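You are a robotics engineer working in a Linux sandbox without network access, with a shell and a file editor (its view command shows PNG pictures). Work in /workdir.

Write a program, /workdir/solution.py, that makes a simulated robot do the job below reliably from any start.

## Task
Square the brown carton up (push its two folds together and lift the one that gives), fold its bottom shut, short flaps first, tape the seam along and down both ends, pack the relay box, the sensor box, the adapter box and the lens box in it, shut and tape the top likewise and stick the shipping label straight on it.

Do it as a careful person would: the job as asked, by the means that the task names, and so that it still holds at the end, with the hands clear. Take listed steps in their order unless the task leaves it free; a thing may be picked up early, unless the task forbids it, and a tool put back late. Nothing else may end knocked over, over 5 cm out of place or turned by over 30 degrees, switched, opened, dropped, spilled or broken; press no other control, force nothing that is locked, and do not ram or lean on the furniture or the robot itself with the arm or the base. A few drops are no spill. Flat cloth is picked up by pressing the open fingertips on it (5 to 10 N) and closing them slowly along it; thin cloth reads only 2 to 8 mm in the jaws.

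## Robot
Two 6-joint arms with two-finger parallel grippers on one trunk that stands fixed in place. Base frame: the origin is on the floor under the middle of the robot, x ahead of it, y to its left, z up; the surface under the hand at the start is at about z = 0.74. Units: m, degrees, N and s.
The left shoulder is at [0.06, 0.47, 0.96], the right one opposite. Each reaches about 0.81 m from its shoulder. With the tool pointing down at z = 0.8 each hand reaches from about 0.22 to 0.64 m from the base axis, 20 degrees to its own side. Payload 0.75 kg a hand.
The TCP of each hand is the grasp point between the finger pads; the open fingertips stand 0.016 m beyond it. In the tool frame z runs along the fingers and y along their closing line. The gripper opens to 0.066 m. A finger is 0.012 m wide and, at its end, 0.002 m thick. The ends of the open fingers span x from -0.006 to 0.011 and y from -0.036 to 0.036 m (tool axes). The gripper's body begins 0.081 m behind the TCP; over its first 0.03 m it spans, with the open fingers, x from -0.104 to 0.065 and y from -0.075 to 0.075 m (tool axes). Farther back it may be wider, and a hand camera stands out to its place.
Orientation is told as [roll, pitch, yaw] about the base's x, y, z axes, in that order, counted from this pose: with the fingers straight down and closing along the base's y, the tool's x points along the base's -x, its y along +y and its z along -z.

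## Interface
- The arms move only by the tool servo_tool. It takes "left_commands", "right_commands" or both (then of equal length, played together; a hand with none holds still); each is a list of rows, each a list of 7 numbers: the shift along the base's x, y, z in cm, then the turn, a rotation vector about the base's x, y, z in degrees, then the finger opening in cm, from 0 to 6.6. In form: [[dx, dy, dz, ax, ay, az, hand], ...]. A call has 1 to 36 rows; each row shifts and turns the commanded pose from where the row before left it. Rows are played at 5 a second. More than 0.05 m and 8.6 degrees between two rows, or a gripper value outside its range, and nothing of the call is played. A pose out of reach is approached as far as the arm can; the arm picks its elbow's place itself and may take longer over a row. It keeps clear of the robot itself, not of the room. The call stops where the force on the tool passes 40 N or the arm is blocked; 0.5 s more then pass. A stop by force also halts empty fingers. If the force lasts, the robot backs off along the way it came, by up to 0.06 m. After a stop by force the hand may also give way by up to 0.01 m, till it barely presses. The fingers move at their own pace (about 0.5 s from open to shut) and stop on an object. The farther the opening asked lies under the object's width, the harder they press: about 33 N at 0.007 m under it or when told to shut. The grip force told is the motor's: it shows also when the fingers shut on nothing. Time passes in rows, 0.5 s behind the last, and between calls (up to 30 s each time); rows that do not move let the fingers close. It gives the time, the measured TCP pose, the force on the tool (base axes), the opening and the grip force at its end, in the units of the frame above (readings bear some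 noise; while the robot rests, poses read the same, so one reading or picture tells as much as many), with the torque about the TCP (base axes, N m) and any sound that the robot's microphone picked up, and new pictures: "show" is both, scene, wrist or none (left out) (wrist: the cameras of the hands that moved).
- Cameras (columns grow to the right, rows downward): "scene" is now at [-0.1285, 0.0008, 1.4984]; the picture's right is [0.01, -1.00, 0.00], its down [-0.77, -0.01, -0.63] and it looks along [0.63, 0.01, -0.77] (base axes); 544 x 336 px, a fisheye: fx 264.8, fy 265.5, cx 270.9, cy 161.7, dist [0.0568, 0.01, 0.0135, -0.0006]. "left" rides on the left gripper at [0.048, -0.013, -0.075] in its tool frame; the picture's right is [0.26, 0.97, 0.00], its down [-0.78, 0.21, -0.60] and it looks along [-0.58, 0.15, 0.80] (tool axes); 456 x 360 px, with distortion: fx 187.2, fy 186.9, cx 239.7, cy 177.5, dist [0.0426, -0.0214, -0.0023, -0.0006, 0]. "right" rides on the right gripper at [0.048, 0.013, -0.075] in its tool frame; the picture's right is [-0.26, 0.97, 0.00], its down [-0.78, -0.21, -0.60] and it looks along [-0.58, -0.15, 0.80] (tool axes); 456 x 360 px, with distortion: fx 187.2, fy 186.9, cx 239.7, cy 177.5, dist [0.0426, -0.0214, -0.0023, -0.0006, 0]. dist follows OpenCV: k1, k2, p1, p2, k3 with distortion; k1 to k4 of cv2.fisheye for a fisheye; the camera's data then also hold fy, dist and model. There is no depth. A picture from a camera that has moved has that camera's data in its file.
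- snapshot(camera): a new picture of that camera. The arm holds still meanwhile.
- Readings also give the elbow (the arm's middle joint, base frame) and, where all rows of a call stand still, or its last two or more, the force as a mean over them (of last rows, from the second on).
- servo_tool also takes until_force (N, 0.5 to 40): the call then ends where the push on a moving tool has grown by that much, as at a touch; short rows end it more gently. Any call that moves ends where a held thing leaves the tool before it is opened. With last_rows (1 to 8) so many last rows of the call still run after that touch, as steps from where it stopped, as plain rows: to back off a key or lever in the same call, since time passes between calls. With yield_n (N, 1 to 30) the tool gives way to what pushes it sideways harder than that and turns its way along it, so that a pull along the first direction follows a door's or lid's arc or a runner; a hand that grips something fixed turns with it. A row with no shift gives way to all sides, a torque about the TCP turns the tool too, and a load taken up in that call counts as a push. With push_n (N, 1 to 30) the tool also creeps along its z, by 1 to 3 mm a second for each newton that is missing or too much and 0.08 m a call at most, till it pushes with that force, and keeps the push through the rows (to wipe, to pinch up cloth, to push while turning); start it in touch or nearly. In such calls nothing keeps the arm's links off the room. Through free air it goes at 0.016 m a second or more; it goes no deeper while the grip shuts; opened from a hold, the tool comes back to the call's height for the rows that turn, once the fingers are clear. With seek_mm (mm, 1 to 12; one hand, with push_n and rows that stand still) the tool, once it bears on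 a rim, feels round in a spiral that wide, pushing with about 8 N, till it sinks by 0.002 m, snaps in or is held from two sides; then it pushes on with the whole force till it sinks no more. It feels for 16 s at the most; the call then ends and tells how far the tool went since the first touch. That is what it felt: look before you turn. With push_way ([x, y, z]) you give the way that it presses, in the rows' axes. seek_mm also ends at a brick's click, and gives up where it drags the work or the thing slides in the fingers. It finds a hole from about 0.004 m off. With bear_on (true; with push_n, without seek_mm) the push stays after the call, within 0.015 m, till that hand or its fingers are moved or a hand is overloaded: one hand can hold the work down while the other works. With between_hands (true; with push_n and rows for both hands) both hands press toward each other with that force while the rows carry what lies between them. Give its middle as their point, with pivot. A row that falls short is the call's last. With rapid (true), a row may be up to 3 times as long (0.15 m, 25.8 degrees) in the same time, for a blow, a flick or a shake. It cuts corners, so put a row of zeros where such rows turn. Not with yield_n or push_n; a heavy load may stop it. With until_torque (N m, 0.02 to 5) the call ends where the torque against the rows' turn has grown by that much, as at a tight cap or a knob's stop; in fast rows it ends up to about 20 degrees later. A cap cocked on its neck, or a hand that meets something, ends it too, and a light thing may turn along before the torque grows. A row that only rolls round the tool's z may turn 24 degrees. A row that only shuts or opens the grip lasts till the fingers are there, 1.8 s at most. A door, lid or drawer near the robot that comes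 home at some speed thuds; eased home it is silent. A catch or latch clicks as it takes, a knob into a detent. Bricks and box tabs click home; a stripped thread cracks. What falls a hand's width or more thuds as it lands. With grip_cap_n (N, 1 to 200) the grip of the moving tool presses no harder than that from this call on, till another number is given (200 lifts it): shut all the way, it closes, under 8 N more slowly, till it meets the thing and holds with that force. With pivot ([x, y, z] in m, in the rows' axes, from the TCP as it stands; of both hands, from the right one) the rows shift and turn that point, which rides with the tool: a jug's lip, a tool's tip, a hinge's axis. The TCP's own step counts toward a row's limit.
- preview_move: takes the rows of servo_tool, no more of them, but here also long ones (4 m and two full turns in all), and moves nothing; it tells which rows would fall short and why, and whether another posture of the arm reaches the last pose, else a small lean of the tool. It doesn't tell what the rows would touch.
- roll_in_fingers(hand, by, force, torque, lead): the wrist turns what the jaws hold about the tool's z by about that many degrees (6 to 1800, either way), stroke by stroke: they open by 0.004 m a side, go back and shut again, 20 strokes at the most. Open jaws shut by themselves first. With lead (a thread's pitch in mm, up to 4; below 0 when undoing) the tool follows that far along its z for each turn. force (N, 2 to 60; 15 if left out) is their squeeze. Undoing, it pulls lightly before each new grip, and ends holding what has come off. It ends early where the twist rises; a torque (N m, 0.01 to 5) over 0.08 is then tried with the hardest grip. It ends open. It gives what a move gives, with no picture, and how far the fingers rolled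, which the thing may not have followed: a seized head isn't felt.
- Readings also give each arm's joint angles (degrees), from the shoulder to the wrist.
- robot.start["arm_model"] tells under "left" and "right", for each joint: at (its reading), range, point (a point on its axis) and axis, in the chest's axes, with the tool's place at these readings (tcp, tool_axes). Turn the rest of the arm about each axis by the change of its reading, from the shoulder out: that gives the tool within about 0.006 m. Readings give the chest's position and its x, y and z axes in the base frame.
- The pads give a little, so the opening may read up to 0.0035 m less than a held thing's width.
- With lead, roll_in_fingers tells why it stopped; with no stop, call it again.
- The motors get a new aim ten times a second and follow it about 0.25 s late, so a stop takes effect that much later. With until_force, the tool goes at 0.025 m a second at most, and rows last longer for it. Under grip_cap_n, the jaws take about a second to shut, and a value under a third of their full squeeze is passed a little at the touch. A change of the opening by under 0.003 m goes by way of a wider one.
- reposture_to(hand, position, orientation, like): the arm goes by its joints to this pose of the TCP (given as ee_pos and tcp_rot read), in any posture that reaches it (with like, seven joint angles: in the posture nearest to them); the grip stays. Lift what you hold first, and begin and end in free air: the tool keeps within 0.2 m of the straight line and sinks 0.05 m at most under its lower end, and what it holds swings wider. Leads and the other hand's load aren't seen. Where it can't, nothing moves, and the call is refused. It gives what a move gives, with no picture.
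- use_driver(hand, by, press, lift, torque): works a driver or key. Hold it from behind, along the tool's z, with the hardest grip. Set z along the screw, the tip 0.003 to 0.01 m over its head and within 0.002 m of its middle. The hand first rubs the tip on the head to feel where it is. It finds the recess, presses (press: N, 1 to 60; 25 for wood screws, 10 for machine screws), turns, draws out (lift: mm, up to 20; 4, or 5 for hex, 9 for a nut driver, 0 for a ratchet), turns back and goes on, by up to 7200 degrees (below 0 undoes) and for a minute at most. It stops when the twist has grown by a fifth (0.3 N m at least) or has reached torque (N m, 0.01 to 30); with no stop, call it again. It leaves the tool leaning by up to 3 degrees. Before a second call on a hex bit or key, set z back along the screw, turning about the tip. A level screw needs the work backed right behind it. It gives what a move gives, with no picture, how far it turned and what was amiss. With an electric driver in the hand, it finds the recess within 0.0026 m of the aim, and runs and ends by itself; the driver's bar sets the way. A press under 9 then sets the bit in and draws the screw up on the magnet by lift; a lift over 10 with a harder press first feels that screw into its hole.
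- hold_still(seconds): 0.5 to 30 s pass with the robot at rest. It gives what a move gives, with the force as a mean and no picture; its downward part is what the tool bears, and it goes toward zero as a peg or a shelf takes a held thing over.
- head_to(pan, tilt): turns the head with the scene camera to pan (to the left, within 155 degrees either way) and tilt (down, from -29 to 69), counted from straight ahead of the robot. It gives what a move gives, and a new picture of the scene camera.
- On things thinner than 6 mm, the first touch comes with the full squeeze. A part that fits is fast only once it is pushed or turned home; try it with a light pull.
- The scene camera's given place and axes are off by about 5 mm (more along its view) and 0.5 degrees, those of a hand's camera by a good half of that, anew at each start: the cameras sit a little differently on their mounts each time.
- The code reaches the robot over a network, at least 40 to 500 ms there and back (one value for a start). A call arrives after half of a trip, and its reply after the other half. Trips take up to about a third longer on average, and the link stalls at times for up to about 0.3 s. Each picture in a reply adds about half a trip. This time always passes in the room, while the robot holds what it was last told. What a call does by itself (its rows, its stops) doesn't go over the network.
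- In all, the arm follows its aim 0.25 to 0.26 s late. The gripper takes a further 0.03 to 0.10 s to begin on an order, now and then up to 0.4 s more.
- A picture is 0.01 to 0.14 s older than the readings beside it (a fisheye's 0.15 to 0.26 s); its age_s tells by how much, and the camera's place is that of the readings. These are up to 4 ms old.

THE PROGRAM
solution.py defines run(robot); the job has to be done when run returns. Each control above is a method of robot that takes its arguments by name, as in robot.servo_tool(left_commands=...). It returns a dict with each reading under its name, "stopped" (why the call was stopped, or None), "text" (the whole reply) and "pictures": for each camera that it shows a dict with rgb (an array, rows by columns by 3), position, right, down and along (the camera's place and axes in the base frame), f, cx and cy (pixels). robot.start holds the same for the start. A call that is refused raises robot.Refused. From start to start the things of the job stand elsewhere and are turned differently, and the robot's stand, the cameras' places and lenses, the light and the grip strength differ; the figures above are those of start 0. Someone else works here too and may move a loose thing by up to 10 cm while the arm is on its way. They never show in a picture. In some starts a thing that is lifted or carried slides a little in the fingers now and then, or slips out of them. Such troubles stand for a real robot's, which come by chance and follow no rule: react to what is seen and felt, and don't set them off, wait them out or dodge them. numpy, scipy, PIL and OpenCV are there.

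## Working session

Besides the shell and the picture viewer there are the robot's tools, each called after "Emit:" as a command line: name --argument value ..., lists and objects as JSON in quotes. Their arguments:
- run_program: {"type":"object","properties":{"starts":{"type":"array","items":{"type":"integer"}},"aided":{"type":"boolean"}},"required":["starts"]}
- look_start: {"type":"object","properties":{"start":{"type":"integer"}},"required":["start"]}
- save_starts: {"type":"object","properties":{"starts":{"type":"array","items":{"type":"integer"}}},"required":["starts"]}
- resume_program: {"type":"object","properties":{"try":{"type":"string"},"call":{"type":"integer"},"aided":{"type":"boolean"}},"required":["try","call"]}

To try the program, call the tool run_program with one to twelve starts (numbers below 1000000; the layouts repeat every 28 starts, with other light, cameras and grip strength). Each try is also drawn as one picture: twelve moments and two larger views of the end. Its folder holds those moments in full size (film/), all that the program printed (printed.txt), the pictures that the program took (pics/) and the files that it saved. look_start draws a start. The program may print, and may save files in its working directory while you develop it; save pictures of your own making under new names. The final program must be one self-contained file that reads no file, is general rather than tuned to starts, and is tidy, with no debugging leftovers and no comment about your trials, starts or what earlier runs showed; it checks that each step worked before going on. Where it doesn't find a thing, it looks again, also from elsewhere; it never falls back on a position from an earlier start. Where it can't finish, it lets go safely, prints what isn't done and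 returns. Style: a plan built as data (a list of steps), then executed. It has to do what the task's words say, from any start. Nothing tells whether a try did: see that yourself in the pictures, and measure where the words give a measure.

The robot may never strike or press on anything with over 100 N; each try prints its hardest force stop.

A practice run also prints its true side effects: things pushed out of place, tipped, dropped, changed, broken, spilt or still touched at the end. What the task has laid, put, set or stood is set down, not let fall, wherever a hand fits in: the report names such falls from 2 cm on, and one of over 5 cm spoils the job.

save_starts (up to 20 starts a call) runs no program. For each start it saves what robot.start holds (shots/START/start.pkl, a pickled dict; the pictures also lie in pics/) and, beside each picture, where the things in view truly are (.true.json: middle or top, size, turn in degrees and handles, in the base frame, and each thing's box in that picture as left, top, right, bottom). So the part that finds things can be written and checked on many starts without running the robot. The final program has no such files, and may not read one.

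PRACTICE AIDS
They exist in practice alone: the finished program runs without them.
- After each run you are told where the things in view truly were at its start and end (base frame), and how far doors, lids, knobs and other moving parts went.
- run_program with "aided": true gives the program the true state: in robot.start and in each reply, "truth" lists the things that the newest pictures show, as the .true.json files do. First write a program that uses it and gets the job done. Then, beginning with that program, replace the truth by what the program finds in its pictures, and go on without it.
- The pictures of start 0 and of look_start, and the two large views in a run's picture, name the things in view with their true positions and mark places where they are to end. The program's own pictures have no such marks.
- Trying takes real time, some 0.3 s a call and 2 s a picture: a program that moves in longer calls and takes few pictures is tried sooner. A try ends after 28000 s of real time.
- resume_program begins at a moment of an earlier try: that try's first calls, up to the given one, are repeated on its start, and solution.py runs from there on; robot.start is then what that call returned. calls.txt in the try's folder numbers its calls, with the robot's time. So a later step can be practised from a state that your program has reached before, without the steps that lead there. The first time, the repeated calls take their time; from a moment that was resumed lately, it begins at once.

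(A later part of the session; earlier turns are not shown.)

Emit:
run_program --starts '[196,197,201,202,203,204,205,207,209,210,212,213]'

```text
start 196: the program ran to its end; ended at 1004 s after 437 calls; force stops 0; side effects: none; picture: runs/079_start196/film.png
truly, at the start (base frame, m): brown carton middle [0.381, 0.029, 0.742], turned -77.0 degrees; relay box middle [0.463, 0.218, 0.755], turned 30.0 degrees; brown carton inside top [0.338, 0.019, 0.818], turned -77.0 degrees; sensor box middle [0.338, 0.2, 0.756], turned 4.0 degrees; adapter box middle [0.638, 0.064, 0.757], turned -84.0 degrees; lens box middle [0.594, 0.232, 0.762], turned -28.0 degrees; shipping label middle [0.624, -0.143, 0.815], turned -77.0 degrees; brown carton back bottom flap middle [0.327, -0.137, 0.751], turned to 0.0 degrees (shut 90.0, open 0.0); brown carton back wall middle [0.414, -0.118, 0.751], turned to 178.0 degrees (shut 90.0, open 0.0); brown carton front bottom flap middle [0.294, 0.009, 0.742], turned to 0.0 degrees (shut 90.0, open 0.0); brown carton left bottom flap middle [0.292, 0.04, 0.748], turned to 0.0 degrees (shut 90.0, open 0.0); brown carton left wall middle [0.375, 0.058, 0.748], turned to 2.0 degrees (shut 90.0, open 0.0); brown carton back top flap middle [0.5, -0.098, 0.751], turned to 0.0 degrees (shut 90.0, open 0.0); brown carton left top flap middle [0.458, 0.076, 0.748], turned to 0.0 degrees (shut 90.0, open 0.0); brown carton front top flap middle [0.468, 0.048, 0.742], turned to 0.0 degrees (shut 90.0, open 0.0); red tape gun middle [0.429, -0.308, 0.769], turned 6.0 degrees
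truly, at the end (base frame, m): brown carton middle [0.402, 0.111, 0.792], turned -72.0 degrees; shipping label middle [0.305, 0.064, 0.845], turned 18.0 degrees; brown carton right top flap middle [0.351, 0.025, 0.839], turned to 90.0 degrees (shut 90.0, open 0.0); brown carton right wall middle [0.362, -0.012, 0.792], turned to 92.1 degrees (shut 90.0, open 0.0); brown carton back top flap middle [0.291, 0.08, 0.843], turned to 90.3 degrees (shut 90.0, open 0.0); brown carton front top flap middle [0.366, 0.099, 0.843], turned to 90.3 degrees (shut 90.0, open 0.0); brown carton back wall middle [0.255, 0.068, 0.792], turned to 87.9 degrees (shut 90.0, open 0.0); brown carton left top flap middle [0.305, 0.154, 0.839], turned to 90.0 degrees (shut 90.0, open 0.0); brown carton left wall middle [0.295, 0.191, 0.792], turned to 92.1 degrees (shut 90.0, open 0.0); red tape gun middle [0.429, -0.307, 0.769], turned 5.0 degrees; label feeder middle [0.65, -0.137, 0.777], turned -77.0 degrees
truly, parts that move: brown carton back bottom flap turns from 90 (shut) to 0 (open) degrees: 0 at the start, -0.1 to 90.3 on the way, 90 at the end; brown carton back wall turns from 90 (shut) to 0 (open) degrees: 178 at the start, 45 to 178 on the way, 87.9 at the end; brown carton front bottom flap turns from 90 (shut) to 0 (open) degrees: 0 at the start, 0 to 90.3 on the way, 90 at the end; brown carton left bottom flap turns from 90 (shut) to 0 (open) degrees: 0 at the start, 0 to 138 on the way, 89.7 at the end; brown carton left wall turns from 90 (shut) to 0 (open) degrees: 2 at the start, 2 to 135 on the way, 92.1 at the end; brown carton back top flap turns from 90 (shut) to 0 (open) degrees: 0 at the start, -62.2 to 90.3 on the way, 90.3 at the end; brown carton left top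 flap turns from 90 (shut) to 0 (open) degrees: 0 at the start, 0 to 120.3 on the way, 90 at the end; brown carton front top flap turns from 90 (shut) to 0 (open) degrees: 0 at the start, -62.5 to 90.3 on the way, 90.3 at the end
Step 1: calibrate the arms and cameras.
Step 2: find the things.
Step 3: make room for the carton.
Step 4: square the carton up.
Step 5: stand it bottom up.
Step 6: fold the short bottom flaps.
Step 7: fold the long bottom flaps.
Step 8: tape the bottom seam from one end.
Step 9: turn the carton a quarter round.
Step 10: turn it another quarter.
Step 11: tape the bottom seam from the other end.
Step 12: turn the carton upright.
Step 13: spread the long top flaps.
Step 14: pack the relay box.
Step 15: pack the sensor box.
Step 16: draw the lens box near.
Step 17: pack the adapter box.
Step 18: pack the lens box.
Step 19: set the carton straight.
Step 20: fold the short top flaps.
Step 21: fold the long top flaps.
Step 22: tape the top seam from one end.
Step 23: turn the carton a quarter round.
Step 24: turn it another quarter.
Step 25: tape the top seam from the other end.
Step 26: make room for the label.
Step 27: take the label.
Step 28: stick the label on.
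Step 29: look at the label.
Step 30: clear the hands.
The carton is packed, taped and labelled.

start 197: the program ran to its end; ended at 1053 s after 418 calls; force stops 0; side effects: none; picture: runs/079_start197/film.png
truly, at the start (base frame, m): relay box middle [0.459, 0.214, 0.755], turned 2.0 degrees; brown carton inside top [0.373, 0.008, 0.818], turned -88.0 degrees; sensor box middle [0.342, 0.193, 0.756], turned -12.0 degrees; adapter box middle [0.65, 0.117, 0.757], turned -81.0 degrees; lens box middle [0.608, 0.206, 0.762], turned -7.0 degrees; shipping label middle [0.631, -0.11, 0.815], turned -80.0 degrees; brown carton back bottom flap middle [0.333, -0.144, 0.751], turned to 0.0 degrees (shut 90.0, open 0.0); brown carton left bottom flap middle [0.331, 0.036, 0.748], turned to 0.0 degrees (shut 90.0, open 0.0); brown carton front bottom flap middle [0.328, 0.006, 0.742], turned to 0.0 degrees (shut 90.0, open 0.0); brown carton left wall middle [0.416, 0.039, 0.748], turned to 2.0 degrees (shut 90.0, open 0.0); brown carton back wall middle [0.422, -0.141, 0.751], turned to 178.0 degrees (shut 90.0, open 0.0); brown carton left top flap middle [0.501, 0.042, 0.748], turned to 0.0 degrees (shut 90.0, open 0.0); brown carton back top flap middle [0.511, -0.138, 0.751], turned to 0.0 degrees (shut 90.0, open 0.0); brown carton front top flap middle [0.506, 0.012, 0.742], turned to 0.0 degrees (shut 90.0, open 0.0); red tape gun middle [0.417, -0.311, 0.769], turned 4.0 degrees
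truly, at the end (base frame, m): brown carton middle [0.401, 0.108, 0.792], turned -71.0 degrees; shipping label middle [0.301, 0.056, 0.845], turned 17.0 degrees; brown carton right top flap middle [0.35, 0.022, 0.839], turned to 90.0 degrees (shut 90.0, open 0.0); brown carton right wall middle [0.361, -0.015, 0.792], turned to 92.2 degrees (shut 90.0, open 0.0); brown carton back top flap middle [0.289, 0.077, 0.843], turned to 90.3 degrees (shut 90.0, open 0.0); brown carton front top flap middle [0.364, 0.096, 0.843], turned to 90.3 degrees (shut 90.0, open 0.0); brown carton back wall middle [0.253, 0.065, 0.792], turned to 87.8 degrees (shut 90.0, open 0.0); brown carton left top flap middle [0.304, 0.151, 0.839], turned to 90.0 degrees (shut 90.0, open 0.0); red tape gun middle [0.416, -0.314, 0.769], turned 3.0 degrees; brown carton left wall middle [0.293, 0.188, 0.792], turned to 92.2 degrees (shut 90.0, open 0.0); label feeder middle [0.657, -0.105, 0.777], turned -80.0 degrees
truly, parts that move: brown carton back bottom flap turns from 90 (shut) to 0 (open) degrees: 0 at the start, 0 to 90.3 on the way, 90 at the end; brown carton left bottom flap turns from 90 (shut) to 0 (open) degrees: 0 at the start, 0 to 139.9 on the way, 89.7 at the end; brown carton front bottom flap turns from 90 (shut) to 0 (open) degrees: 0 at the start, 0 to 90.3 on the way, 90 at the end; brown carton left wall turns from 90 (shut) to 0 (open) degrees: 2 at the start, 2 to 135 on the way, 92.2 at the end; brown carton back wall turns from 90 (shut) to 0 (open) degrees: 178 at the start, 45 to 178 on the way, 87.8 at the end; brown carton left top flap turns from 90 (shut) to 0 (open) degrees: 0 at the start, 0 to 122 on the way, 90 at the end; brown carton back top flap turns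 from 90 (shut) to 0 (open) degrees: 0 at the start, -61.1 to 90.3 on the way, 90.3 at the end; brown carton front top flap turns from 90 (shut) to 0 (open) degrees: 0 at the start, -65.6 to 90.3 on the way, 90.3 at the end
Step 1: calibrate the arms and cameras.
Step 2: find the things.
Step 3: make room for the carton.
Step 4: square the carton up.
Step 5: stand it bottom up.
Step 6: fold the short bottom flaps.
Step 7: fold the long bottom flaps.
Step 8: tape the bottom seam from one end.
Step 9: turn the carton a quarter round.
Step 10: turn it another quarter.
Step 11: tape the bottom seam from the other end.
Step 12: turn the carton upright.
Step 13: spread the long top flaps.
Step 14: pack the relay box.
Step 15: pack the sensor box.
Step 16: draw the lens box near.
Step 17: pack the adapter box.
Step 18: pack the lens box.
Step 19: set the carton straight.
Step 20: fold the short top flaps.
Step 21: fold the long top flaps.
Step 22: tape the top seam from one end.
Step 23: turn the carton a quarter round.
Step 24: turn it another quarter.
Step 25: tape the top seam from the other end.
Step 26: make room for the label.
Step 27: take the label.
Step 28: stick the label on.
Step 29: look at the label.
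Step 30: clear the hands.
The carton is packed, taped and labelled.

start 201: the program ran to its end; ended at 410 s after 171 calls; force stops 0; side effects: ship sensor on the floor; ship carton is still touched; picture: runs/079_start201/film.png
truly, at the start (base frame, m): relay box middle [0.474, 0.197, 0.755], turned -1.0 degrees; brown carton inside top [0.36, 0.036, 0.818], turned -109.0 degrees; sensor box middle [0.35, 0.23, 0.756], turned 15.0 degrees; adapter box middle [0.632, 0.107, 0.757], turned -60.0 degrees; lens box middle [0.623, 0.21, 0.762], turned 23.0 degrees; shipping label middle [0.672, -0.107, 0.815], turned -105.0 degrees; brown carton back wall middle [0.353, -0.12, 0.751], turned to 178.0 degrees (shut 90.0, open 0.0); brown carton back bottom flap middle [0.269, -0.091, 0.751], turned to 0.0 degrees (shut 90.0, open 0.0); brown carton back top flap middle [0.437, -0.149, 0.751], turned to 0.0 degrees (shut 90.0, open 0.0); brown carton front bottom flap middle [0.318, 0.051, 0.742], turned to 0.0 degrees (shut 90.0, open 0.0); brown carton left wall middle [0.412, 0.05, 0.748], turned to 2.0 degrees (shut 90.0, open 0.0); brown carton front top flap middle [0.486, -0.008, 0.742], turned to 0.0 degrees (shut 90.0, open 0.0); brown carton left bottom flap middle [0.332, 0.078, 0.748], turned to 0.0 degrees (shut 90.0, open 0.0); red tape gun middle [0.464, -0.293, 0.769], turned 2.0 degrees; brown carton left top flap middle [0.492, 0.022, 0.748], turned to 0.0 degrees (shut 90.0, open 0.0); label feeder middle [0.697, -0.113, 0.777], turned -105.0 degrees
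truly, at the end (base frame, m): relay box middle [0.474, 0.197, 0.755], turned -1.0 degrees; brown carton inside top [0.24, 0.275, 0.877], turned -99.0 degrees; adapter box middle [0.632, 0.107, 0.757], turned -60.0 degrees; lens box middle [0.623, 0.21, 0.762], turned 23.0 degrees; shipping label middle [0.672, -0.107, 0.815], turned -105.0 degrees; red tape gun middle [0.464, -0.293, 0.769], turned 1.0 degrees; brown carton right wall middle [0.243, 0.162, 0.871], turned to 92.2 degrees (shut 90.0, open 0.0); brown carton right bottom flap middle [0.228, 0.214, 0.899], turned to 89.7 degrees (shut 90.0, open 0.0); power adapter middle [0.59, -0.428, 0.756], turned -93.0 degrees; brown carton back bottom flap middle [0.272, 0.284, 0.9], turned to 85.3 degrees (shut 90.0, open 0.0); brown carton right top flap middle [0.277, 0.133, 0.799], turned to -0.0 degrees (shut 90.0, open 0.0); brown carton back wall middle [0.328, 0.265, 0.87], turned to 87.8 degrees (shut 90.0, open 0.0); power adapter middle [0.586, -0.5, 0.756], turned -94.0 degrees; brown carton front bottom flap middle [0.202, 0.277, 0.866], turned to 88.9 degrees (shut 90.0, open 0.0); cartridge fuse middle [0.527, -0.568, 0.762], turned -90.0 degrees; power adapter middle [0.684, -0.43, 0.756], turned -87.0 degrees
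truly, parts that move: brown carton back wall turns from 90 (shut) to 0 (open) degrees: 178 at the start, 45 to 178 on the way, 87.8 at the end; brown carton back bottom flap turns from 90 (shut) to 0 (open) degrees: 0 at the start, 0 to 90.3 on the way, 85.3 at the end; brown carton back top flap turns from 90 (shut) to 0 (open) degrees: 0 at the start, -0.5 to 1.3 on the way, 0.1 at the end; brown carton front bottom flap turns from 90 (shut) to 0 (open) degrees: 0 at the start, 0 to 90.3 on the way, 88.9 at the end; brown carton left wall turns from 90 (shut) to 0 (open) degrees: 2 at the start, 2 to 135 on the way, 92.2 at the end; brown carton front top flap turns from 90 (shut) to 0 (open) degrees: 0 at the start, -0.6 to 1.5 on the way, -0.6 at the end; brown carton left bottom flap turns from 90 (shut) to 0 (open) degrees: 0 at the start, 0 to 138.5 on the way, 89.6 at the end; brown carton left top flap turns from 90 (shut) to 0 (open) degrees: 0 at the start, 0 to 1.4 on the way, 1.3 at the end
Step 1: calibrate the arms and cameras.
Step 2: find the things.
Step 3: make room for the carton.
Step 4: square the carton up.
Step 5: stand it bottom up.
Step 6: fold the short bottom flaps.
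Step 7: fold the long bottom flaps.
Step 8: tape the bottom seam from one end.
Trouble: stopped in row 11 (right hand): the held thing left the tool.
Trouble: the carton is not to be seen as it should be.
Trouble: the carton is not to be seen as it should be.
Not done: tape the bottom seam from one end; turn the carton a quarter round; turn it another quarter; tape the bottom seam from the other end; turn the carton upright; spread the long top flaps; pack the relay box; pack the sensor box; draw the lens box near; pack the adapter box; pack the lens box; set the carton straight; fold the short top flaps; fold the long top flaps; tape the top seam from one end; turn the carton a quarter round; turn it another quarter; tape the top seam from the other end; make room for the label; take the label; stick the label on; look at the label; clear the hands.

start 202: the program ran to its end; ended at 1038 s after 443 calls; force stops 0; side effects: none; picture: runs/079_start202/film.png
truly, at the start (base frame, m): brown carton middle [0.405, 0.027, 0.742], turned -103.0 degrees; relay box middle [0.461, 0.19, 0.755], turned 6.0 degrees; brown carton inside top [0.362, 0.037, 0.818], turned -103.0 degrees; sensor box middle [0.334, 0.202, 0.756], turned -26.0 degrees; adapter box middle [0.654, 0.118, 0.757], turned -85.0 degrees; lens box middle [0.567, 0.222, 0.762], turned 6.0 degrees; shipping label middle [0.609, -0.105, 0.815], turned -76.0 degrees; brown carton back wall middle [0.371, -0.119, 0.751], turned to 178.0 degrees (shut 90.0, open 0.0); brown carton back bottom flap middle [0.285, -0.099, 0.751], turned to 0.0 degrees (shut 90.0, open 0.0); brown carton back top flap middle [0.458, -0.139, 0.751], turned to 0.0 degrees (shut 90.0, open 0.0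); brown carton front bottom flap middle [0.318, 0.047, 0.742], turned to 0.0 degrees (shut 90.0, open 0.0); brown carton left wall middle [0.412, 0.056, 0.748], turned to 2.0 degrees (shut 90.0, open 0.0); brown carton left bottom flap middle [0.329, 0.075, 0.748], turned to 0.0 degrees (shut 90.0, open 0.0); brown carton front top flap middle [0.492, 0.007, 0.742], turned to 0.0 degrees (shut 90.0, open 0.0); brown carton left top flap middle [0.495, 0.037, 0.748], turned to 0.0 degrees (shut 90.0, open 0.0); red tape gun middle [0.475, -0.295, 0.769], turned 1.0 degrees
truly, at the end (base frame, m): brown carton middle [0.4, 0.116, 0.792], turned -70.0 degrees; shipping label middle [0.311, 0.06, 0.845], turned 20.0 degrees; brown carton right top flap middle [0.352, 0.028, 0.839], turned to 90.0 degrees (shut 90.0, open 0.0); brown carton right wall middle [0.364, -0.008, 0.792], turned to 92.2 degrees (shut 90.0, open 0.0); brown carton back top flap middle [0.29, 0.082, 0.843], turned to 90.3 degrees (shut 90.0, open 0.0); brown carton front top flap middle [0.364, 0.103, 0.843], turned to 90.3 degrees (shut 90.0, open 0.0); brown carton back wall middle [0.254, 0.069, 0.792], turned to 87.8 degrees (shut 90.0, open 0.0); brown carton left top flap middle [0.302, 0.156, 0.839], turned to 90.0 degrees (shut 90.0, open 0.0); brown carton left wall middle [0.29, 0.193, 0.792], turned to 92.2 degrees (shut 90.0, open 0.0); red tape gun middle [0.477, -0.296, 0.769], turned 0.0 degrees; label feeder middle [0.635, -0.099, 0.777], turned -76.0 degrees
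truly, parts that move: brown carton back wall turns from 90 (shut) to 0 (open) degrees: 178 at the start, 45 to 178 on the way, 87.8 at the end; brown carton back bottom flap turns from 90 (shut) to 0 (open) degrees: 0 at the start, -0.7 to 90.3 on the way, 90 at the end; brown carton back top flap turns from 90 (shut) to 0 (open) degrees: 0 at the start, -61 to 90.3 on the way, 90.3 at the end; brown carton front bottom flap turns from 90 (shut) to 0 (open) degrees: 0 at the start, 0 to 90.3 on the way, 90 at the end; brown carton left wall turns from 90 (shut) to 0 (open) degrees: 2 at the start, 2 to 135 on the way, 92.2 at the end; brown carton left bottom flap turns from 90 (shut) to 0 (open) degrees: 0 at the start, 0 to 132.3 on the way, 89.7 at the end; brown carton front top flap turns from 90 (shut) to 0 (open) degrees: 0 at the start, -60.8 to 90.3 on the way, 90.3 at the end; brown carton left top flap turns from 90 (shut) to 0 (open) degrees: 0 at the start, 0 to 122.5 on the way, 90 at the end
Step 1: calibrate the arms and cameras.
Step 2: find the things.
Step 3: make room for the carton.
Step 4: square the carton up.
Step 5: stand it bottom up.
Step 6: fold the short bottom flaps.
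Step 7: fold the long bottom flaps.
Step 8: tape the bottom seam from one end.
Step 9: turn the carton a quarter round.
Step 10: turn it another quarter.
Step 11: tape the bottom seam from the other end.
Trouble: the tape is not cut.
Step 12: turn the carton upright.
Step 13: spread the long top flaps.
Step 14: pack the relay box.
Step 15: pack the sensor box.
Step 16: draw the lens box near.
Step 17: pack the adapter box.
Step 18: pack the lens box.
Step 19: set the carton straight.
Step 20: fold the short top flaps.
Step 21: fold the long top flaps.
Step 22: tape the top seam from one end.
Step 23: turn the carton a quarter round.
Step 24: turn it another quarter.
Step 25: tape the top seam from the other end.
Step 26: make room for the label.
Step 27: take the label.
Step 28: stick the label on.
Step 29: look at the label.
Step 30: clear the hands.
The carton is packed, taped and labelled.

start 203: the program ran to its end; ended at 945 s after 418 calls; force stops 0; side effects: none; picture: runs/079_start203/film.png
truly, at the start (base frame, m): brown carton middle [0.384, -0.013, 0.742], turned -69.0 degrees; relay box middle [0.468, 0.204, 0.755], turned 10.0 degrees; brown carton inside top [0.343, -0.028, 0.818], turned -69.0 degrees; sensor box middle [0.326, 0.213, 0.756], turned -11.0 degrees; adapter box middle [0.622, 0.083, 0.757], turned -74.0 degrees; lens box middle [0.599, 0.23, 0.762], turned -23.0 degrees; shipping label middle [0.626, -0.057, 0.815], turned -93.0 degrees; brown carton front bottom flap middle [0.301, -0.044, 0.742], turned to 0.0 degrees (shut 90.0, open 0.0); brown carton back bottom flap middle [0.355, -0.184, 0.751], turned to 0.0 degrees (shut 90.0, open 0.0); brown carton left bottom flap middle [0.294, -0.015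, 0.748], turned to 0.0 degrees (shut 90.0, open 0.0); brown carton back wall middle [0.438, -0.153, 0.751], turned to 178.0 degrees (shut 90.0, open 0.0); brown carton left wall middle [0.374, 0.016, 0.748], turned to 2.0 degrees (shut 90.0, open 0.0); brown carton front top flap middle [0.467, 0.019, 0.742], turned to 0.0 degrees (shut 90.0, open 0.0); brown carton left top flap middle [0.453, 0.046, 0.748], turned to 0.0 degrees (shut 90.0, open 0.0); brown carton back top flap middle [0.521, -0.121, 0.751], turned to 0.0 degrees (shut 90.0, open 0.0); red tape gun middle [0.53, -0.293, 0.769], turned 13.0 degrees
truly, at the end (base frame, m): brown carton middle [0.399, 0.11, 0.792], turned -70.0 degrees; shipping label middle [0.302, 0.057, 0.845], turned 20.0 degrees; brown carton right top flap middle [0.35, 0.023, 0.839], turned to 90.0 degrees (shut 90.0, open 0.0); brown carton right wall middle [0.361, -0.014, 0.792], turned to 92.2 degrees (shut 90.0, open 0.0); brown carton back top flap middle [0.288, 0.077, 0.843], turned to 90.3 degrees (shut 90.0, open 0.0); brown carton front top flap middle [0.363, 0.097, 0.843], turned to 90.3 degrees (shut 90.0, open 0.0); brown carton back wall middle [0.252, 0.064, 0.792], turned to 87.8 degrees (shut 90.0, open 0.0); brown carton left top flap middle [0.301, 0.151, 0.839], turned to 90.0 degrees (shut 90.0, open 0.0); brown carton left wall middle [0.289, 0.187, 0.792], turned to 92.2 degrees (shut 90.0, open 0.0); label feeder middle [0.652, -0.058, 0.777], turned -93.0 degrees; red tape gun middle [0.531, -0.296, 0.769], turned 9.0 degrees
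truly, parts that move: brown carton front bottom flap turns from 90 (shut) to 0 (open) degrees: 0 at the start, 0 to 90.3 on the way, 90 at the end; brown carton back bottom flap turns from 90 (shut) to 0 (open) degrees: 0 at the start, 0 to 90.3 on the way, 90 at the end; brown carton left bottom flap turns from 90 (shut) to 0 (open) degrees: 0 at the start, 0 to 136.2 on the way, 89.7 at the end; brown carton back wall turns from 90 (shut) to 0 (open) degrees: 178 at the start, 45 to 178 on the way, 87.8 at the end; brown carton left wall turns from 90 (shut) to 0 (open) degrees: 2 at the start, 2 to 135 on the way, 92.2 at the end; brown carton front top flap turns from 90 (shut) to 0 (open) degrees: 0 at the start, -63.5 to 90.3 on the way, 90.3 at the end; brown carton left top flap turns from 90 (shut) to 0 (open) degrees: 0 at the start, 0 to 120.5 on the way, 90 at the end; brown carton back top flap turns from 90 (shut) to 0 (open) degrees: 0 at the start, -63.7 to 90.3 on the way, 90.3 at the end
Step 1: calibrate the arms and cameras.
Step 2: find the things.
Step 3: make room for the carton.
Step 4: square the carton up.
Step 5: stand it bottom up.
Step 6: fold the short bottom flaps.
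Step 7: fold the long bottom flaps.
Step 8: tape the bottom seam from one end.
Step 9: turn the carton a quarter round.
Step 10: turn it another quarter.
Step 11: tape the bottom seam from the other end.
Step 12: turn the carton upright.
Step 13: spread the long top flaps.
Step 14: pack the relay box.
Step 15: pack the sensor box.
Step 16: draw the lens box near.
Step 17: pack the adapter box.
Step 18: pack the lens box.
Step 19: set the carton straight.
Step 20: fold the short top flaps.
Step 21: fold the long top flaps.
Step 22: tape the top seam from one end.
Step 23: turn the carton a quarter round.
Step 24: turn it another quarter.
Step 25: tape the top seam from the other end.
Step 26: make room for the label.
Step 27: take the label.
Step 28: stick the label on.
Step 29: look at the label.
Step 30: clear the hands.
The carton is packed, taped and labelled.

start 204: the program ran to its end; ended at 953 s after 431 calls; force stops 0; side effects: none; picture: runs/079_start204/film.png
truly, at the start (base frame, m): brown carton middle [0.416, 0.028, 0.742], turned -113.0 degrees; relay box middle [0.481, 0.235, 0.755], turned 7.0 degrees; brown carton inside top [0.375, 0.046, 0.818], turned -113.0 degrees; sensor box middle [0.313, 0.198, 0.756], turned 7.0 degrees; adapter box middle [0.632, 0.083, 0.757], turned -107.0 degrees; lens box middle [0.654, 0.177, 0.762], turned -7.0 degrees; shipping label middle [0.61, -0.066, 0.815], turned -85.0 degrees; brown carton back wall middle [0.357, -0.11, 0.751], turned to 178.0 degrees (shut 90.0, open 0.0); brown carton back bottom flap middle [0.275, -0.075, 0.751], turned to 0.0 degrees (shut 90.0, open 0.0); brown carton back top flap middle [0.438, -0.145, 0.751], turned to 0.0 degrees (shut 90.0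, open 0.0); brown carton front bottom flap middle [0.334, 0.063, 0.742], turned to 0.0 degrees (shut 90.0, open 0.0); brown carton left wall middle [0.427, 0.056, 0.748], turned to 2.0 degrees (shut 90.0, open 0.0); brown carton left bottom flap middle [0.349, 0.089, 0.748], turned to 0.0 degrees (shut 90.0, open 0.0); brown carton front top flap middle [0.497, -0.007, 0.742], turned to 0.0 degrees (shut 90.0, open 0.0); brown carton left top flap middle [0.506, 0.022, 0.748], turned to 0.0 degrees (shut 90.0, open 0.0); red tape gun middle [0.453, -0.31, 0.769], turned 7.0 degrees
truly, at the end (base frame, m): brown carton middle [0.413, 0.111, 0.792], turned -70.0 degrees; shipping label middle [0.321, 0.06, 0.845], turned 19.0 degrees; brown carton right top flap middle [0.364, 0.023, 0.839], turned to 90.0 degrees (shut 90.0, open 0.0); brown carton right wall middle [0.375, -0.013, 0.792], turned to 92.2 degrees (shut 90.0, open 0.0); brown carton back top flap middle [0.302, 0.078, 0.843], turned to 90.3 degrees (shut 90.0, open 0.0); brown carton front top flap middle [0.377, 0.098, 0.843], turned to 90.3 degrees (shut 90.0, open 0.0); brown carton back wall middle [0.266, 0.065, 0.792], turned to 87.8 degrees (shut 90.0, open 0.0); brown carton left top flap middle [0.315, 0.152, 0.839], turned to 90.0 degrees (shut 90.0, open 0.0); brown carton left wall middle [0.303, 0.188, 0.792], turned to 92.2 degrees (shut 90.0, open 0.0); red tape gun middle [0.45, -0.314, 0.769], turned 7.0 degrees; label feeder middle [0.636, -0.064, 0.777], turned -85.0 degrees
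truly, parts that move: brown carton back wall turns from 90 (shut) to 0 (open) degrees: 178 at the start, 45 to 178 on the way, 87.8 at the end; brown carton back bottom flap turns from 90 (shut) to 0 (open) degrees: 0 at the start, 0 to 90.3 on the way, 90 at the end; brown carton back top flap turns from 90 (shut) to 0 (open) degrees: 0 at the start, -61.9 to 90.3 on the way, 90.3 at the end; brown carton front bottom flap turns from 90 (shut) to 0 (open) degrees: 0 at the start, 0 to 90.3 on the way, 90 at the end; brown carton left wall turns from 90 (shut) to 0 (open) degrees: 2 at the start, 2 to 135 on the way, 92.2 at the end; brown carton left bottom flap turns from 90 (shut) to 0 (open) degrees: 0 at the start, 0 to 137.4 on the way, 89.7 at the end; brown carton front top flap turns from 90 (shut) to 0 (open) degrees: 0 at the start, -64.6 to 90.3 on the way, 90.3 at the end; brown carton left top flap turns from 90 (shut) to 0 (open) degrees: 0 at the start, 0 to 119.1 on the way, 90 at the end
Step 1: calibrate the arms and cameras.
Step 2: find the things.
Step 3: make room for the carton.
Step 4: square the carton up.
Step 5: stand it bottom up.
Step 6: fold the short bottom flaps.
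Step 7: fold the long bottom flaps.
Step 8: tape the bottom seam from one end.
Step 9: turn the carton a quarter round.
Step 10: turn it another quarter.
Step 11: tape the bottom seam from the other end.
Step 12: turn the carton upright.
Step 13: spread the long top flaps.
Step 14: pack the relay box.
Step 15: pack the sensor box.
Step 16: draw the lens box near.
Step 17: pack the adapter box.
Step 18: pack the lens box.
Step 19: set the carton straight.
Step 20: fold the short top flaps.
Step 21: fold the long top flaps.
Step 22: tape the top seam from one end.
Step 23: turn the carton a quarter round.
Step 24: turn it another quarter.
Step 25: tape the top seam from the other end.
Step 26: make room for the label.
Step 27: take the label.
Step 28: stick the label on.
Step 29: look at the label.
Step 30: clear the hands.
The carton is packed, taped and labelled.

start 205: the program ran to its end; ended at 969 s after 431 calls; force stops 0; side effects: none; picture: runs/079_start205/film.png
truly, at the start (base frame, m): brown carton middle [0.377, 0.022, 0.742], turned -77.0 degrees; relay box middle [0.49, 0.222, 0.755], turned 8.0 degrees; brown carton inside top [0.333, 0.011, 0.818], turned -77.0 degrees; sensor box middle [0.309, 0.203, 0.756], turned 8.0 degrees; adapter box middle [0.557, 0.122, 0.757], turned -63.0 degrees; lens box middle [0.652, 0.203, 0.762], turned 20.0 degrees; shipping label middle [0.619, -0.11, 0.815], turned -69.0 degrees; brown carton left wall middle [0.37, 0.051, 0.748], turned to 2.0 degrees (shut 90.0, open 0.0); brown carton left top flap middle [0.452, 0.071, 0.748], turned to 0.0 degrees (shut 90.0, open 0.0); brown carton left bottom flap middle [0.287, 0.031, 0.748], turned to 0.0 degrees (shut 90.0, open 0.0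); brown carton front top flap middle [0.463, 0.043, 0.742], turned to 0.0 degrees (shut 90.0, open 0.0); brown carton front bottom flap middle [0.29, 0.001, 0.742], turned to 0.0 degrees (shut 90.0, open 0.0); brown carton back bottom flap middle [0.325, -0.145, 0.751], turned to 0.0 degrees (shut 90.0, open 0.0); brown carton back wall middle [0.412, -0.124, 0.751], turned to 178.0 degrees (shut 90.0, open 0.0); brown carton back top flap middle [0.498, -0.103, 0.751], turned to 0.0 degrees (shut 90.0, open 0.0); red tape gun middle [0.501, -0.289, 0.769], turned 4.0 degrees
truly, at the end (base frame, m): brown carton middle [0.407, 0.11, 0.792], turned -72.0 degrees; shipping label middle [0.311, 0.059, 0.845], turned 17.0 degrees; brown carton right top flap middle [0.355, 0.024, 0.839], turned to 90.0 degrees (shut 90.0, open 0.0); brown carton right wall middle [0.366, -0.013, 0.792], turned to 91.9 degrees (shut 90.0, open 0.0); brown carton back top flap middle [0.295, 0.08, 0.843], turned to 90.3 degrees (shut 90.0, open 0.0); brown carton front top flap middle [0.37, 0.098, 0.843], turned to 90.2 degrees (shut 90.0, open 0.0); brown carton back wall middle [0.259, 0.068, 0.792], turned to 88.1 degrees (shut 90.0, open 0.0); brown carton left top flap middle [0.31, 0.154, 0.839], turned to 90.0 degrees (shut 90.0, open 0.0); brown carton left wall middle [0.3, 0.191, 0.792], turned to 91.9 degrees (shut 90.0, open 0.0); red tape gun middle [0.498, -0.292, 0.769], turned 4.0 degrees; label feeder middle [0.643, -0.101, 0.777], turned -69.0 degrees
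truly, parts that move: brown carton left wall turns from 90 (shut) to 0 (open) degrees: 2 at the start, 2 to 135 on the way, 91.9 at the end; brown carton left top flap turns from 90 (shut) to 0 (open) degrees: 0 at the start, 0 to 118.6 on the way, 90 at the end; brown carton left bottom flap turns from 90 (shut) to 0 (open) degrees: 0 at the start, 0 to 136.7 on the way, 89.7 at the end; brown carton front top flap turns from 90 (shut) to 0 (open) degrees: 0 at the start, -64.5 to 90.3 on the way, 90.2 at the end; brown carton front bottom flap turns from 90 (shut) to 0 (open) degrees: 0 at the start, 0 to 90.3 on the way, 90 at the end; brown carton back bottom flap turns from 90 (shut) to 0 (open) degrees: 0 at the start, 0 to 90.3 on the way, 90 at the end; brown carton back wall turns from 90 (shut) to 0 (open) degrees: 178 at the start, 45 to 178 on the way, 88.1 at the end; brown carton back top flap turns from 90 (shut) to 0 (open) degrees: 0 at the start, -61.4 to 90.3 on the way, 90.3 at the end
Step 1: calibrate the arms and cameras.
Step 2: find the things.
Step 3: make room for the carton.
Step 4: square the carton up.
Step 5: stand it bottom up.
Step 6: fold the short bottom flaps.
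Step 7: fold the long bottom flaps.
Step 8: tape the bottom seam from one end.
Step 9: turn the carton a quarter round.
Step 10: turn it another quarter.
Step 11: tape the bottom seam from the other end.
Step 12: turn the carton upright.
Step 13: spread the long top flaps.
Step 14: pack the relay box.
Step 15: pack the sensor box.
Step 16: draw the lens box near.
Step 17: pack the adapter box.
Step 18: pack the lens box.
Step 19: set the carton straight.
Step 20: fold the short top flaps.
Step 21: fold the long top flaps.
Step 22: tape the top seam from one end.
Step 23: turn the carton a quarter round.
Step 24: turn it another quarter.
Step 25: tape the top seam from the other end.
Step 26: make room for the label.
Step 27: take the label.
Step 28: stick the label on.
Step 29: look at the label.
Step 30: clear the hands.
The carton is packed, taped and labelled.

start 207: the program ran to its end; ended at 1046 s after 419 calls; force stops 0; side effects: none; picture: runs/079_start207/film.png
truly, at the start (base frame, m): brown carton middle [0.404, -0.009, 0.742], turned -98.0 degrees; relay box middle [0.49, 0.22, 0.755], turned 7.0 degrees; brown carton inside top [0.36, -0.003, 0.818], turned -98.0 degrees; sensor box middle [0.326, 0.218, 0.756], turned -4.0 degrees; adapter box middle [0.642, 0.08, 0.757], turned -81.0 degrees; lens box middle [0.607, 0.162, 0.762], turned 3.0 degrees; shipping label middle [0.604, -0.097, 0.815], turned -107.0 degrees; brown carton back bottom flap middle [0.294, -0.145, 0.751], turned to 0.0 degrees (shut 90.0, open 0.0); brown carton front bottom flap middle [0.316, 0.004, 0.742], turned to 0.0 degrees (shut 90.0, open 0.0); brown carton left bottom flap middle [0.324, 0.033, 0.748], turned to 0.0 degrees (shut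 90.0, open 0.0); brown carton back wall middle [0.382, -0.157, 0.751], turned to 178.0 degrees (shut 90.0, open 0.0); brown carton left wall middle [0.408, 0.021, 0.748], turned to 2.0 degrees (shut 90.0, open 0.0); brown carton back top flap middle [0.47, -0.17, 0.751], turned to 0.0 degrees (shut 90.0, open 0.0); brown carton left top flap middle [0.492, 0.008, 0.748], turned to 0.0 degrees (shut 90.0, open 0.0); brown carton front top flap middle [0.492, -0.022, 0.742], turned to 0.0 degrees (shut 90.0, open 0.0)
truly, at the end (base frame, m): brown carton middle [0.386, 0.112, 0.792], turned -70.0 degrees; shipping label middle [0.288, 0.058, 0.845], turned 20.0 degrees; brown carton right top flap middle [0.338, 0.024, 0.839], turned to 90.0 degrees (shut 90.0, open 0.0); brown carton right wall middle [0.35, -0.012, 0.792], turned to 92.1 degrees (shut 90.0, open 0.0); brown carton back top flap middle [0.276, 0.078, 0.843], turned to 90.3 degrees (shut 90.0, open 0.0); brown carton front top flap middle [0.351, 0.099, 0.843], turned to 90.3 degrees (shut 90.0, open 0.0); brown carton back wall middle [0.24, 0.065, 0.792], turned to 87.9 degrees (shut 90.0, open 0.0); brown carton left top flap middle [0.289, 0.152, 0.839], turned to 90.0 degrees (shut 90.0, open 0.0); brown carton left wall middle [0.277, 0.189, 0.792], turned to 92.1 degrees (shut 90.0, open 0.0); label feeder middle [0.629, -0.105, 0.777], turned -107.0 degrees; red tape gun middle [0.525, -0.288, 0.769], turned 5.0 degrees
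truly, parts that move: brown carton back bottom flap turns from 90 (shut) to 0 (open) degrees: 0 at the start, -0.1 to 90.3 on the way, 90 at the end; brown carton front bottom flap turns from 90 (shut) to 0 (open) degrees: 0 at the start, 0 to 90.3 on the way, 90 at the end; brown carton left bottom flap turns from 90 (shut) to 0 (open) degrees: 0 at the start, 0 to 138.5 on the way, 89.7 at the end; brown carton back wall turns from 90 (shut) to 0 (open) degrees: 178 at the start, 45 to 178 on the way, 87.9 at the end; brown carton left wall turns from 90 (shut) to 0 (open) degrees: 2 at the start, 2 to 135 on the way, 92.1 at the end; brown carton back top flap turns from 90 (shut) to 0 (open) degrees: 0 at the start, -59.9 to 90.3 on the way, 90.3 at the end; brown carton left top flap turns from 90 (shut) to 0 (open) degrees: 0 at the start, 0 to 120.7 on the way, 90 at the end; brown carton front top flap turns from 90 (shut) to 0 (open) degrees: 0 at the start, -64.4 to 90.3 on the way, 90.3 at the end
Step 1: calibrate the arms and cameras.
Step 2: find the things.
Step 3: make room for the carton.
Step 4: square the carton up.
Step 5: stand it bottom up.
Step 6: fold the short bottom flaps.
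Step 7: fold the long bottom flaps.
Step 8: tape the bottom seam from one end.
Step 9: turn the carton a quarter round.
Step 10: turn it another quarter.
Step 11: tape the bottom seam from the other end.
Step 12: turn the carton upright.
Step 13: spread the long top flaps.
Step 14: pack the relay box.
Step 15: pack the sensor box.
Step 16: draw the lens box near.
Step 17: pack the adapter box.
Step 18: pack the lens box.
Step 19: set the carton straight.
Step 20: fold the short top flaps.
Step 21: fold the long top flaps.
Step 22: tape the top seam from one end.
Step 23: turn the carton a quarter round.
Step 24: turn it another quarter.
Step 25: tape the top seam from the other end.
Step 26: make room for the label.
Step 27: take the label.
Step 28: stick the label on.
Step 29: look at the label.
Step 30: clear the hands.
The carton is packed, taped and labelled.

start 209: the program ran to its end; ended at 1179 s after 473 calls; force stops 0; side effects: none; picture: runs/079_start209/film.png
truly, at the start (base frame, m): brown carton middle [0.393, -0.01, 0.742], turned -106.0 degrees; relay box middle [0.492, 0.216, 0.755], turned -7.0 degrees; brown carton inside top [0.35, 0.003, 0.818], turned -106.0 degrees; sensor box middle [0.349, 0.227, 0.756], turned 7.0 degrees; adapter box middle [0.62, 0.094, 0.757], turned -114.0 degrees; lens box middle [0.628, 0.215, 0.762], turned -10.0 degrees; shipping label middle [0.621, -0.07, 0.815], turned -104.0 degrees; brown carton back wall middle [0.351, -0.153, 0.751], turned to 178.0 degrees (shut 90.0, open 0.0); brown carton back bottom flap middle [0.266, -0.128, 0.751], turned to 0.0 degrees (shut 90.0, open 0.0); brown carton left bottom flap middle [0.32, 0.043, 0.748], turned to 0.0 degrees (shut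 90.0, open 0.0); brown carton back top flap middle [0.436, -0.179, 0.751], turned to 0.0 degrees (shut 90.0, open 0.0); brown carton left wall middle [0.402, 0.019, 0.748], turned to 2.0 degrees (shut 90.0, open 0.0); brown carton front bottom flap middle [0.308, 0.015, 0.742], turned to 0.0 degrees (shut 90.0, open 0.0); brown carton front top flap middle [0.478, -0.035, 0.742], turned to 0.0 degrees (shut 90.0, open 0.0); brown carton left top flap middle [0.483, -0.005, 0.748], turned to 0.0 degrees (shut 90.0, open 0.0); red tape gun middle [0.468, -0.29, 0.769], turned 3.0 degrees
truly, at the end (base frame, m): brown carton middle [0.395, 0.118, 0.792], turned -70.0 degrees; shipping label middle [0.32, 0.074, 0.845], turned 19.0 degrees; brown carton right top flap middle [0.346, 0.03, 0.839], turned to 90.0 degrees (shut 90.0, open 0.0); brown carton right wall middle [0.358, -0.006, 0.792], turned to 92.0 degrees (shut 90.0, open 0.0); brown carton back top flap middle [0.284, 0.084, 0.843], turned to 90.3 degrees (shut 90.0, open 0.0); brown carton front top flap middle [0.359, 0.105, 0.843], turned to 90.3 degrees (shut 90.0, open 0.0); brown carton back wall middle [0.248, 0.071, 0.792], turned to 88.0 degrees (shut 90.0, open 0.0); brown carton left top flap middle [0.297, 0.159, 0.839], turned to 90.0 degrees (shut 90.0, open 0.0); brown carton left wall middle [0.285, 0.195, 0.792], turned to 92.0 degrees (shut 90.0, open 0.0); red tape gun middle [0.485, -0.286, 0.769], turned -4.0 degrees; label feeder middle [0.646, -0.076, 0.777], turned -104.0 degrees
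truly, parts that move: brown carton back wall turns from 90 (shut) to 0 (open) degrees: 178 at the start, 45 to 178 on the way, 88 at the end; brown carton back bottom flap turns from 90 (shut) to 0 (open) degrees: 0 at the start, 0 to 90.3 on the way, 90 at the end; brown carton left bottom flap turns from 90 (shut) to 0 (open) degrees: 0 at the start, 0 to 133 on the way, 89.7 at the end; brown carton back top flap turns from 90 (shut) to 0 (open) degrees: 0 at the start, -60.5 to 90.3 on the way, 90.3 at the end; brown carton left wall turns from 90 (shut) to 0 (open) degrees: 2 at the start, 2 to 135 on the way, 92 at the end; brown carton front bottom flap turns from 90 (shut) to 0 (open) degrees: 0 at the start, 0 to 90.3 on the way, 90 at the end; brown carton front top flap turns from 90 (shut) to 0 (open) degrees: 0 at the start, -62.9 to 90.3 on the way, 90.3 at the end; brown carton left top flap turns from 90 (shut) to 0 (open) degrees: 0 at the start, 0 to 119.4 on the way, 90 at the end
Step 1: calibrate the arms and cameras.
Step 2: find the things.
Step 3: make room for the carton.
Step 4: square the carton up.
Step 5: stand it bottom up.
Step 6: fold the short bottom flaps.
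Step 7: fold the long bottom flaps.
Step 8: tape the bottom seam from one end.
Step 9: turn the carton a quarter round.
Step 10: turn it another quarter.
Step 11: tape the bottom seam from the other end.
Trouble: the tape is not cut.
Trouble: the tape is not cut.
Step 12: turn the carton upright.
Step 13: spread the long top flaps.
Step 14: pack the relay box.
Step 15: pack the sensor box.
Step 16: draw the lens box near.
Step 17: pack the adapter box.
Step 18: pack the lens box.
Step 19: set the carton straight.
Step 20: fold the short top flaps.
Step 21: fold the long top flaps.
Step 22: tape the top seam from one end.
Step 23: turn the carton a quarter round.
Step 24: turn it another quarter.
Step 25: tape the top seam from the other end.
Step 26: make room for the label.
Step 27: take the label.
Step 28: stick the label on.
Step 29: look at the label.
Step 30: clear the hands.
The carton is packed, taped and labelled.

start 210: the program ran to its end; ended at 954 s after 419 calls; force stops 0; side effects: none; picture: runs/079_start210/film.png
truly, at the start (base frame, m): brown carton middle [0.418, 0.018, 0.742], turned -87.0 degrees; relay box middle [0.49, 0.22, 0.755], turned -5.0 degrees; brown carton inside top [0.374, 0.015, 0.818], turned -87.0 degrees; sensor box middle [0.319, 0.216, 0.756], turned 1.0 degrees; adapter box middle [0.653, 0.1, 0.757], turned -93.0 degrees; lens box middle [0.618, 0.192, 0.762], turned -25.0 degrees; shipping label middle [0.638, -0.061, 0.815], turned -68.0 degrees; brown carton left wall middle [0.416, 0.048, 0.748], turned to 2.0 degrees (shut 90.0, open 0.0); brown carton left bottom flap middle [0.332, 0.043, 0.748], turned to 0.0 degrees (shut 90.0, open 0.0); brown carton back bottom flap middle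 [0.338, -0.137, 0.751], turned to 0.0 degrees (shut 90.0, open 0.0); brown carton back wall middle [0.427, -0.132, 0.751], turned to 178.0 degrees (shut 90.0, open 0.0); brown carton left top flap middle [0.501, 0.052, 0.748], turned to 0.0 degrees (shut 90.0, open 0.0); brown carton front bottom flap middle [0.329, 0.012, 0.742], turned to 0.0 degrees (shut 90.0, open 0.0); brown carton front top flap middle [0.507, 0.023, 0.742], turned to 0.0 degrees (shut 90.0, open 0.0); brown carton back top flap middle [0.515, -0.127, 0.751], turned to 0.0 degrees (shut 90.0, open 0.0); red tape gun middle [0.466, -0.31, 0.769], turned 4.0 degrees
truly, at the end (base frame, m): brown carton middle [0.392, 0.115, 0.792], turned -69.0 degrees; shipping label middle [0.299, 0.059, 0.845], turned 21.0 degrees; brown carton right top flap middle [0.345, 0.026, 0.839], turned to 90.0 degrees (shut 90.0, open 0.0); brown carton right wall middle [0.357, -0.01, 0.792], turned to 92.0 degrees (shut 90.0, open 0.0); brown carton back top flap middle [0.282, 0.079, 0.843], turned to 90.3 degrees (shut 90.0, open 0.0); brown carton front top flap middle [0.356, 0.101, 0.843], turned to 90.2 degrees (shut 90.0, open 0.0); brown carton back wall middle [0.246, 0.065, 0.792], turned to 88.0 degrees (shut 90.0, open 0.0); brown carton left top flap middle [0.293, 0.154, 0.839], turned to 90.0 degrees (shut 90.0, open 0.0); brown carton left wall middle [0.281, 0.19, 0.792], turned to 92.0 degrees (shut 90.0, open 0.0); red tape gun middle [0.464, -0.311, 0.769], turned 4.0 degrees; label feeder middle [0.662, -0.052, 0.777], turned -68.0 degrees
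truly, parts that move: brown carton left wall turns from 90 (shut) to 0 (open) degrees: 2 at the start, 2 to 135 on the way, 92 at the end; brown carton left bottom flap turns from 90 (shut) to 0 (open) degrees: 0 at the start, 0 to 136.5 on the way, 89.7 at the end; brown carton back bottom flap turns from 90 (shut) to 0 (open) degrees: 0 at the start, 0 to 90.3 on the way, 90 at the end; brown carton back wall turns from 90 (shut) to 0 (open) degrees: 178 at the start, 45 to 178 on the way, 88 at the end; brown carton left top flap turns from 90 (shut) to 0 (open) degrees: 0 at the start, 0 to 119.3 on the way, 90 at the end; brown carton front bottom flap turns from 90 (shut) to 0 (open) degrees: 0 at the start, 0 to 90.3 on the way, 90 at the end; brown carton front top flap turns from 90 (shut) to 0 (open) degrees: 0 at the start, -64.5 to 90.3 on the way, 90.2 at the end; brown carton back top flap turns from 90 (shut) to 0 (open) degrees: 0 at the start, -59.3 to 90.3 on the way, 90.3 at the end
Step 1: calibrate the arms and cameras.
Step 2: find the things.
Step 3: make room for the carton.
Step 4: square the carton up.
Step 5: stand it bottom up.
Step 6: fold the short bottom flaps.
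Step 7: fold the long bottom flaps.
Step 8: tape the bottom seam from one end.
Step 9: turn the carton a quarter round.
Step 10: turn it another quarter.
Step 11: tape the bottom seam from the other end.
Step 12: turn the carton upright.
Step 13: spread the long top flaps.
Step 14: pack the relay box.
Step 15: pack the sensor box.
Step 16: draw the lens box near.
Step 17: pack the adapter box.
Step 18: pack the lens box.
Step 19: set the carton straight.
Step 20: fold the short top flaps.
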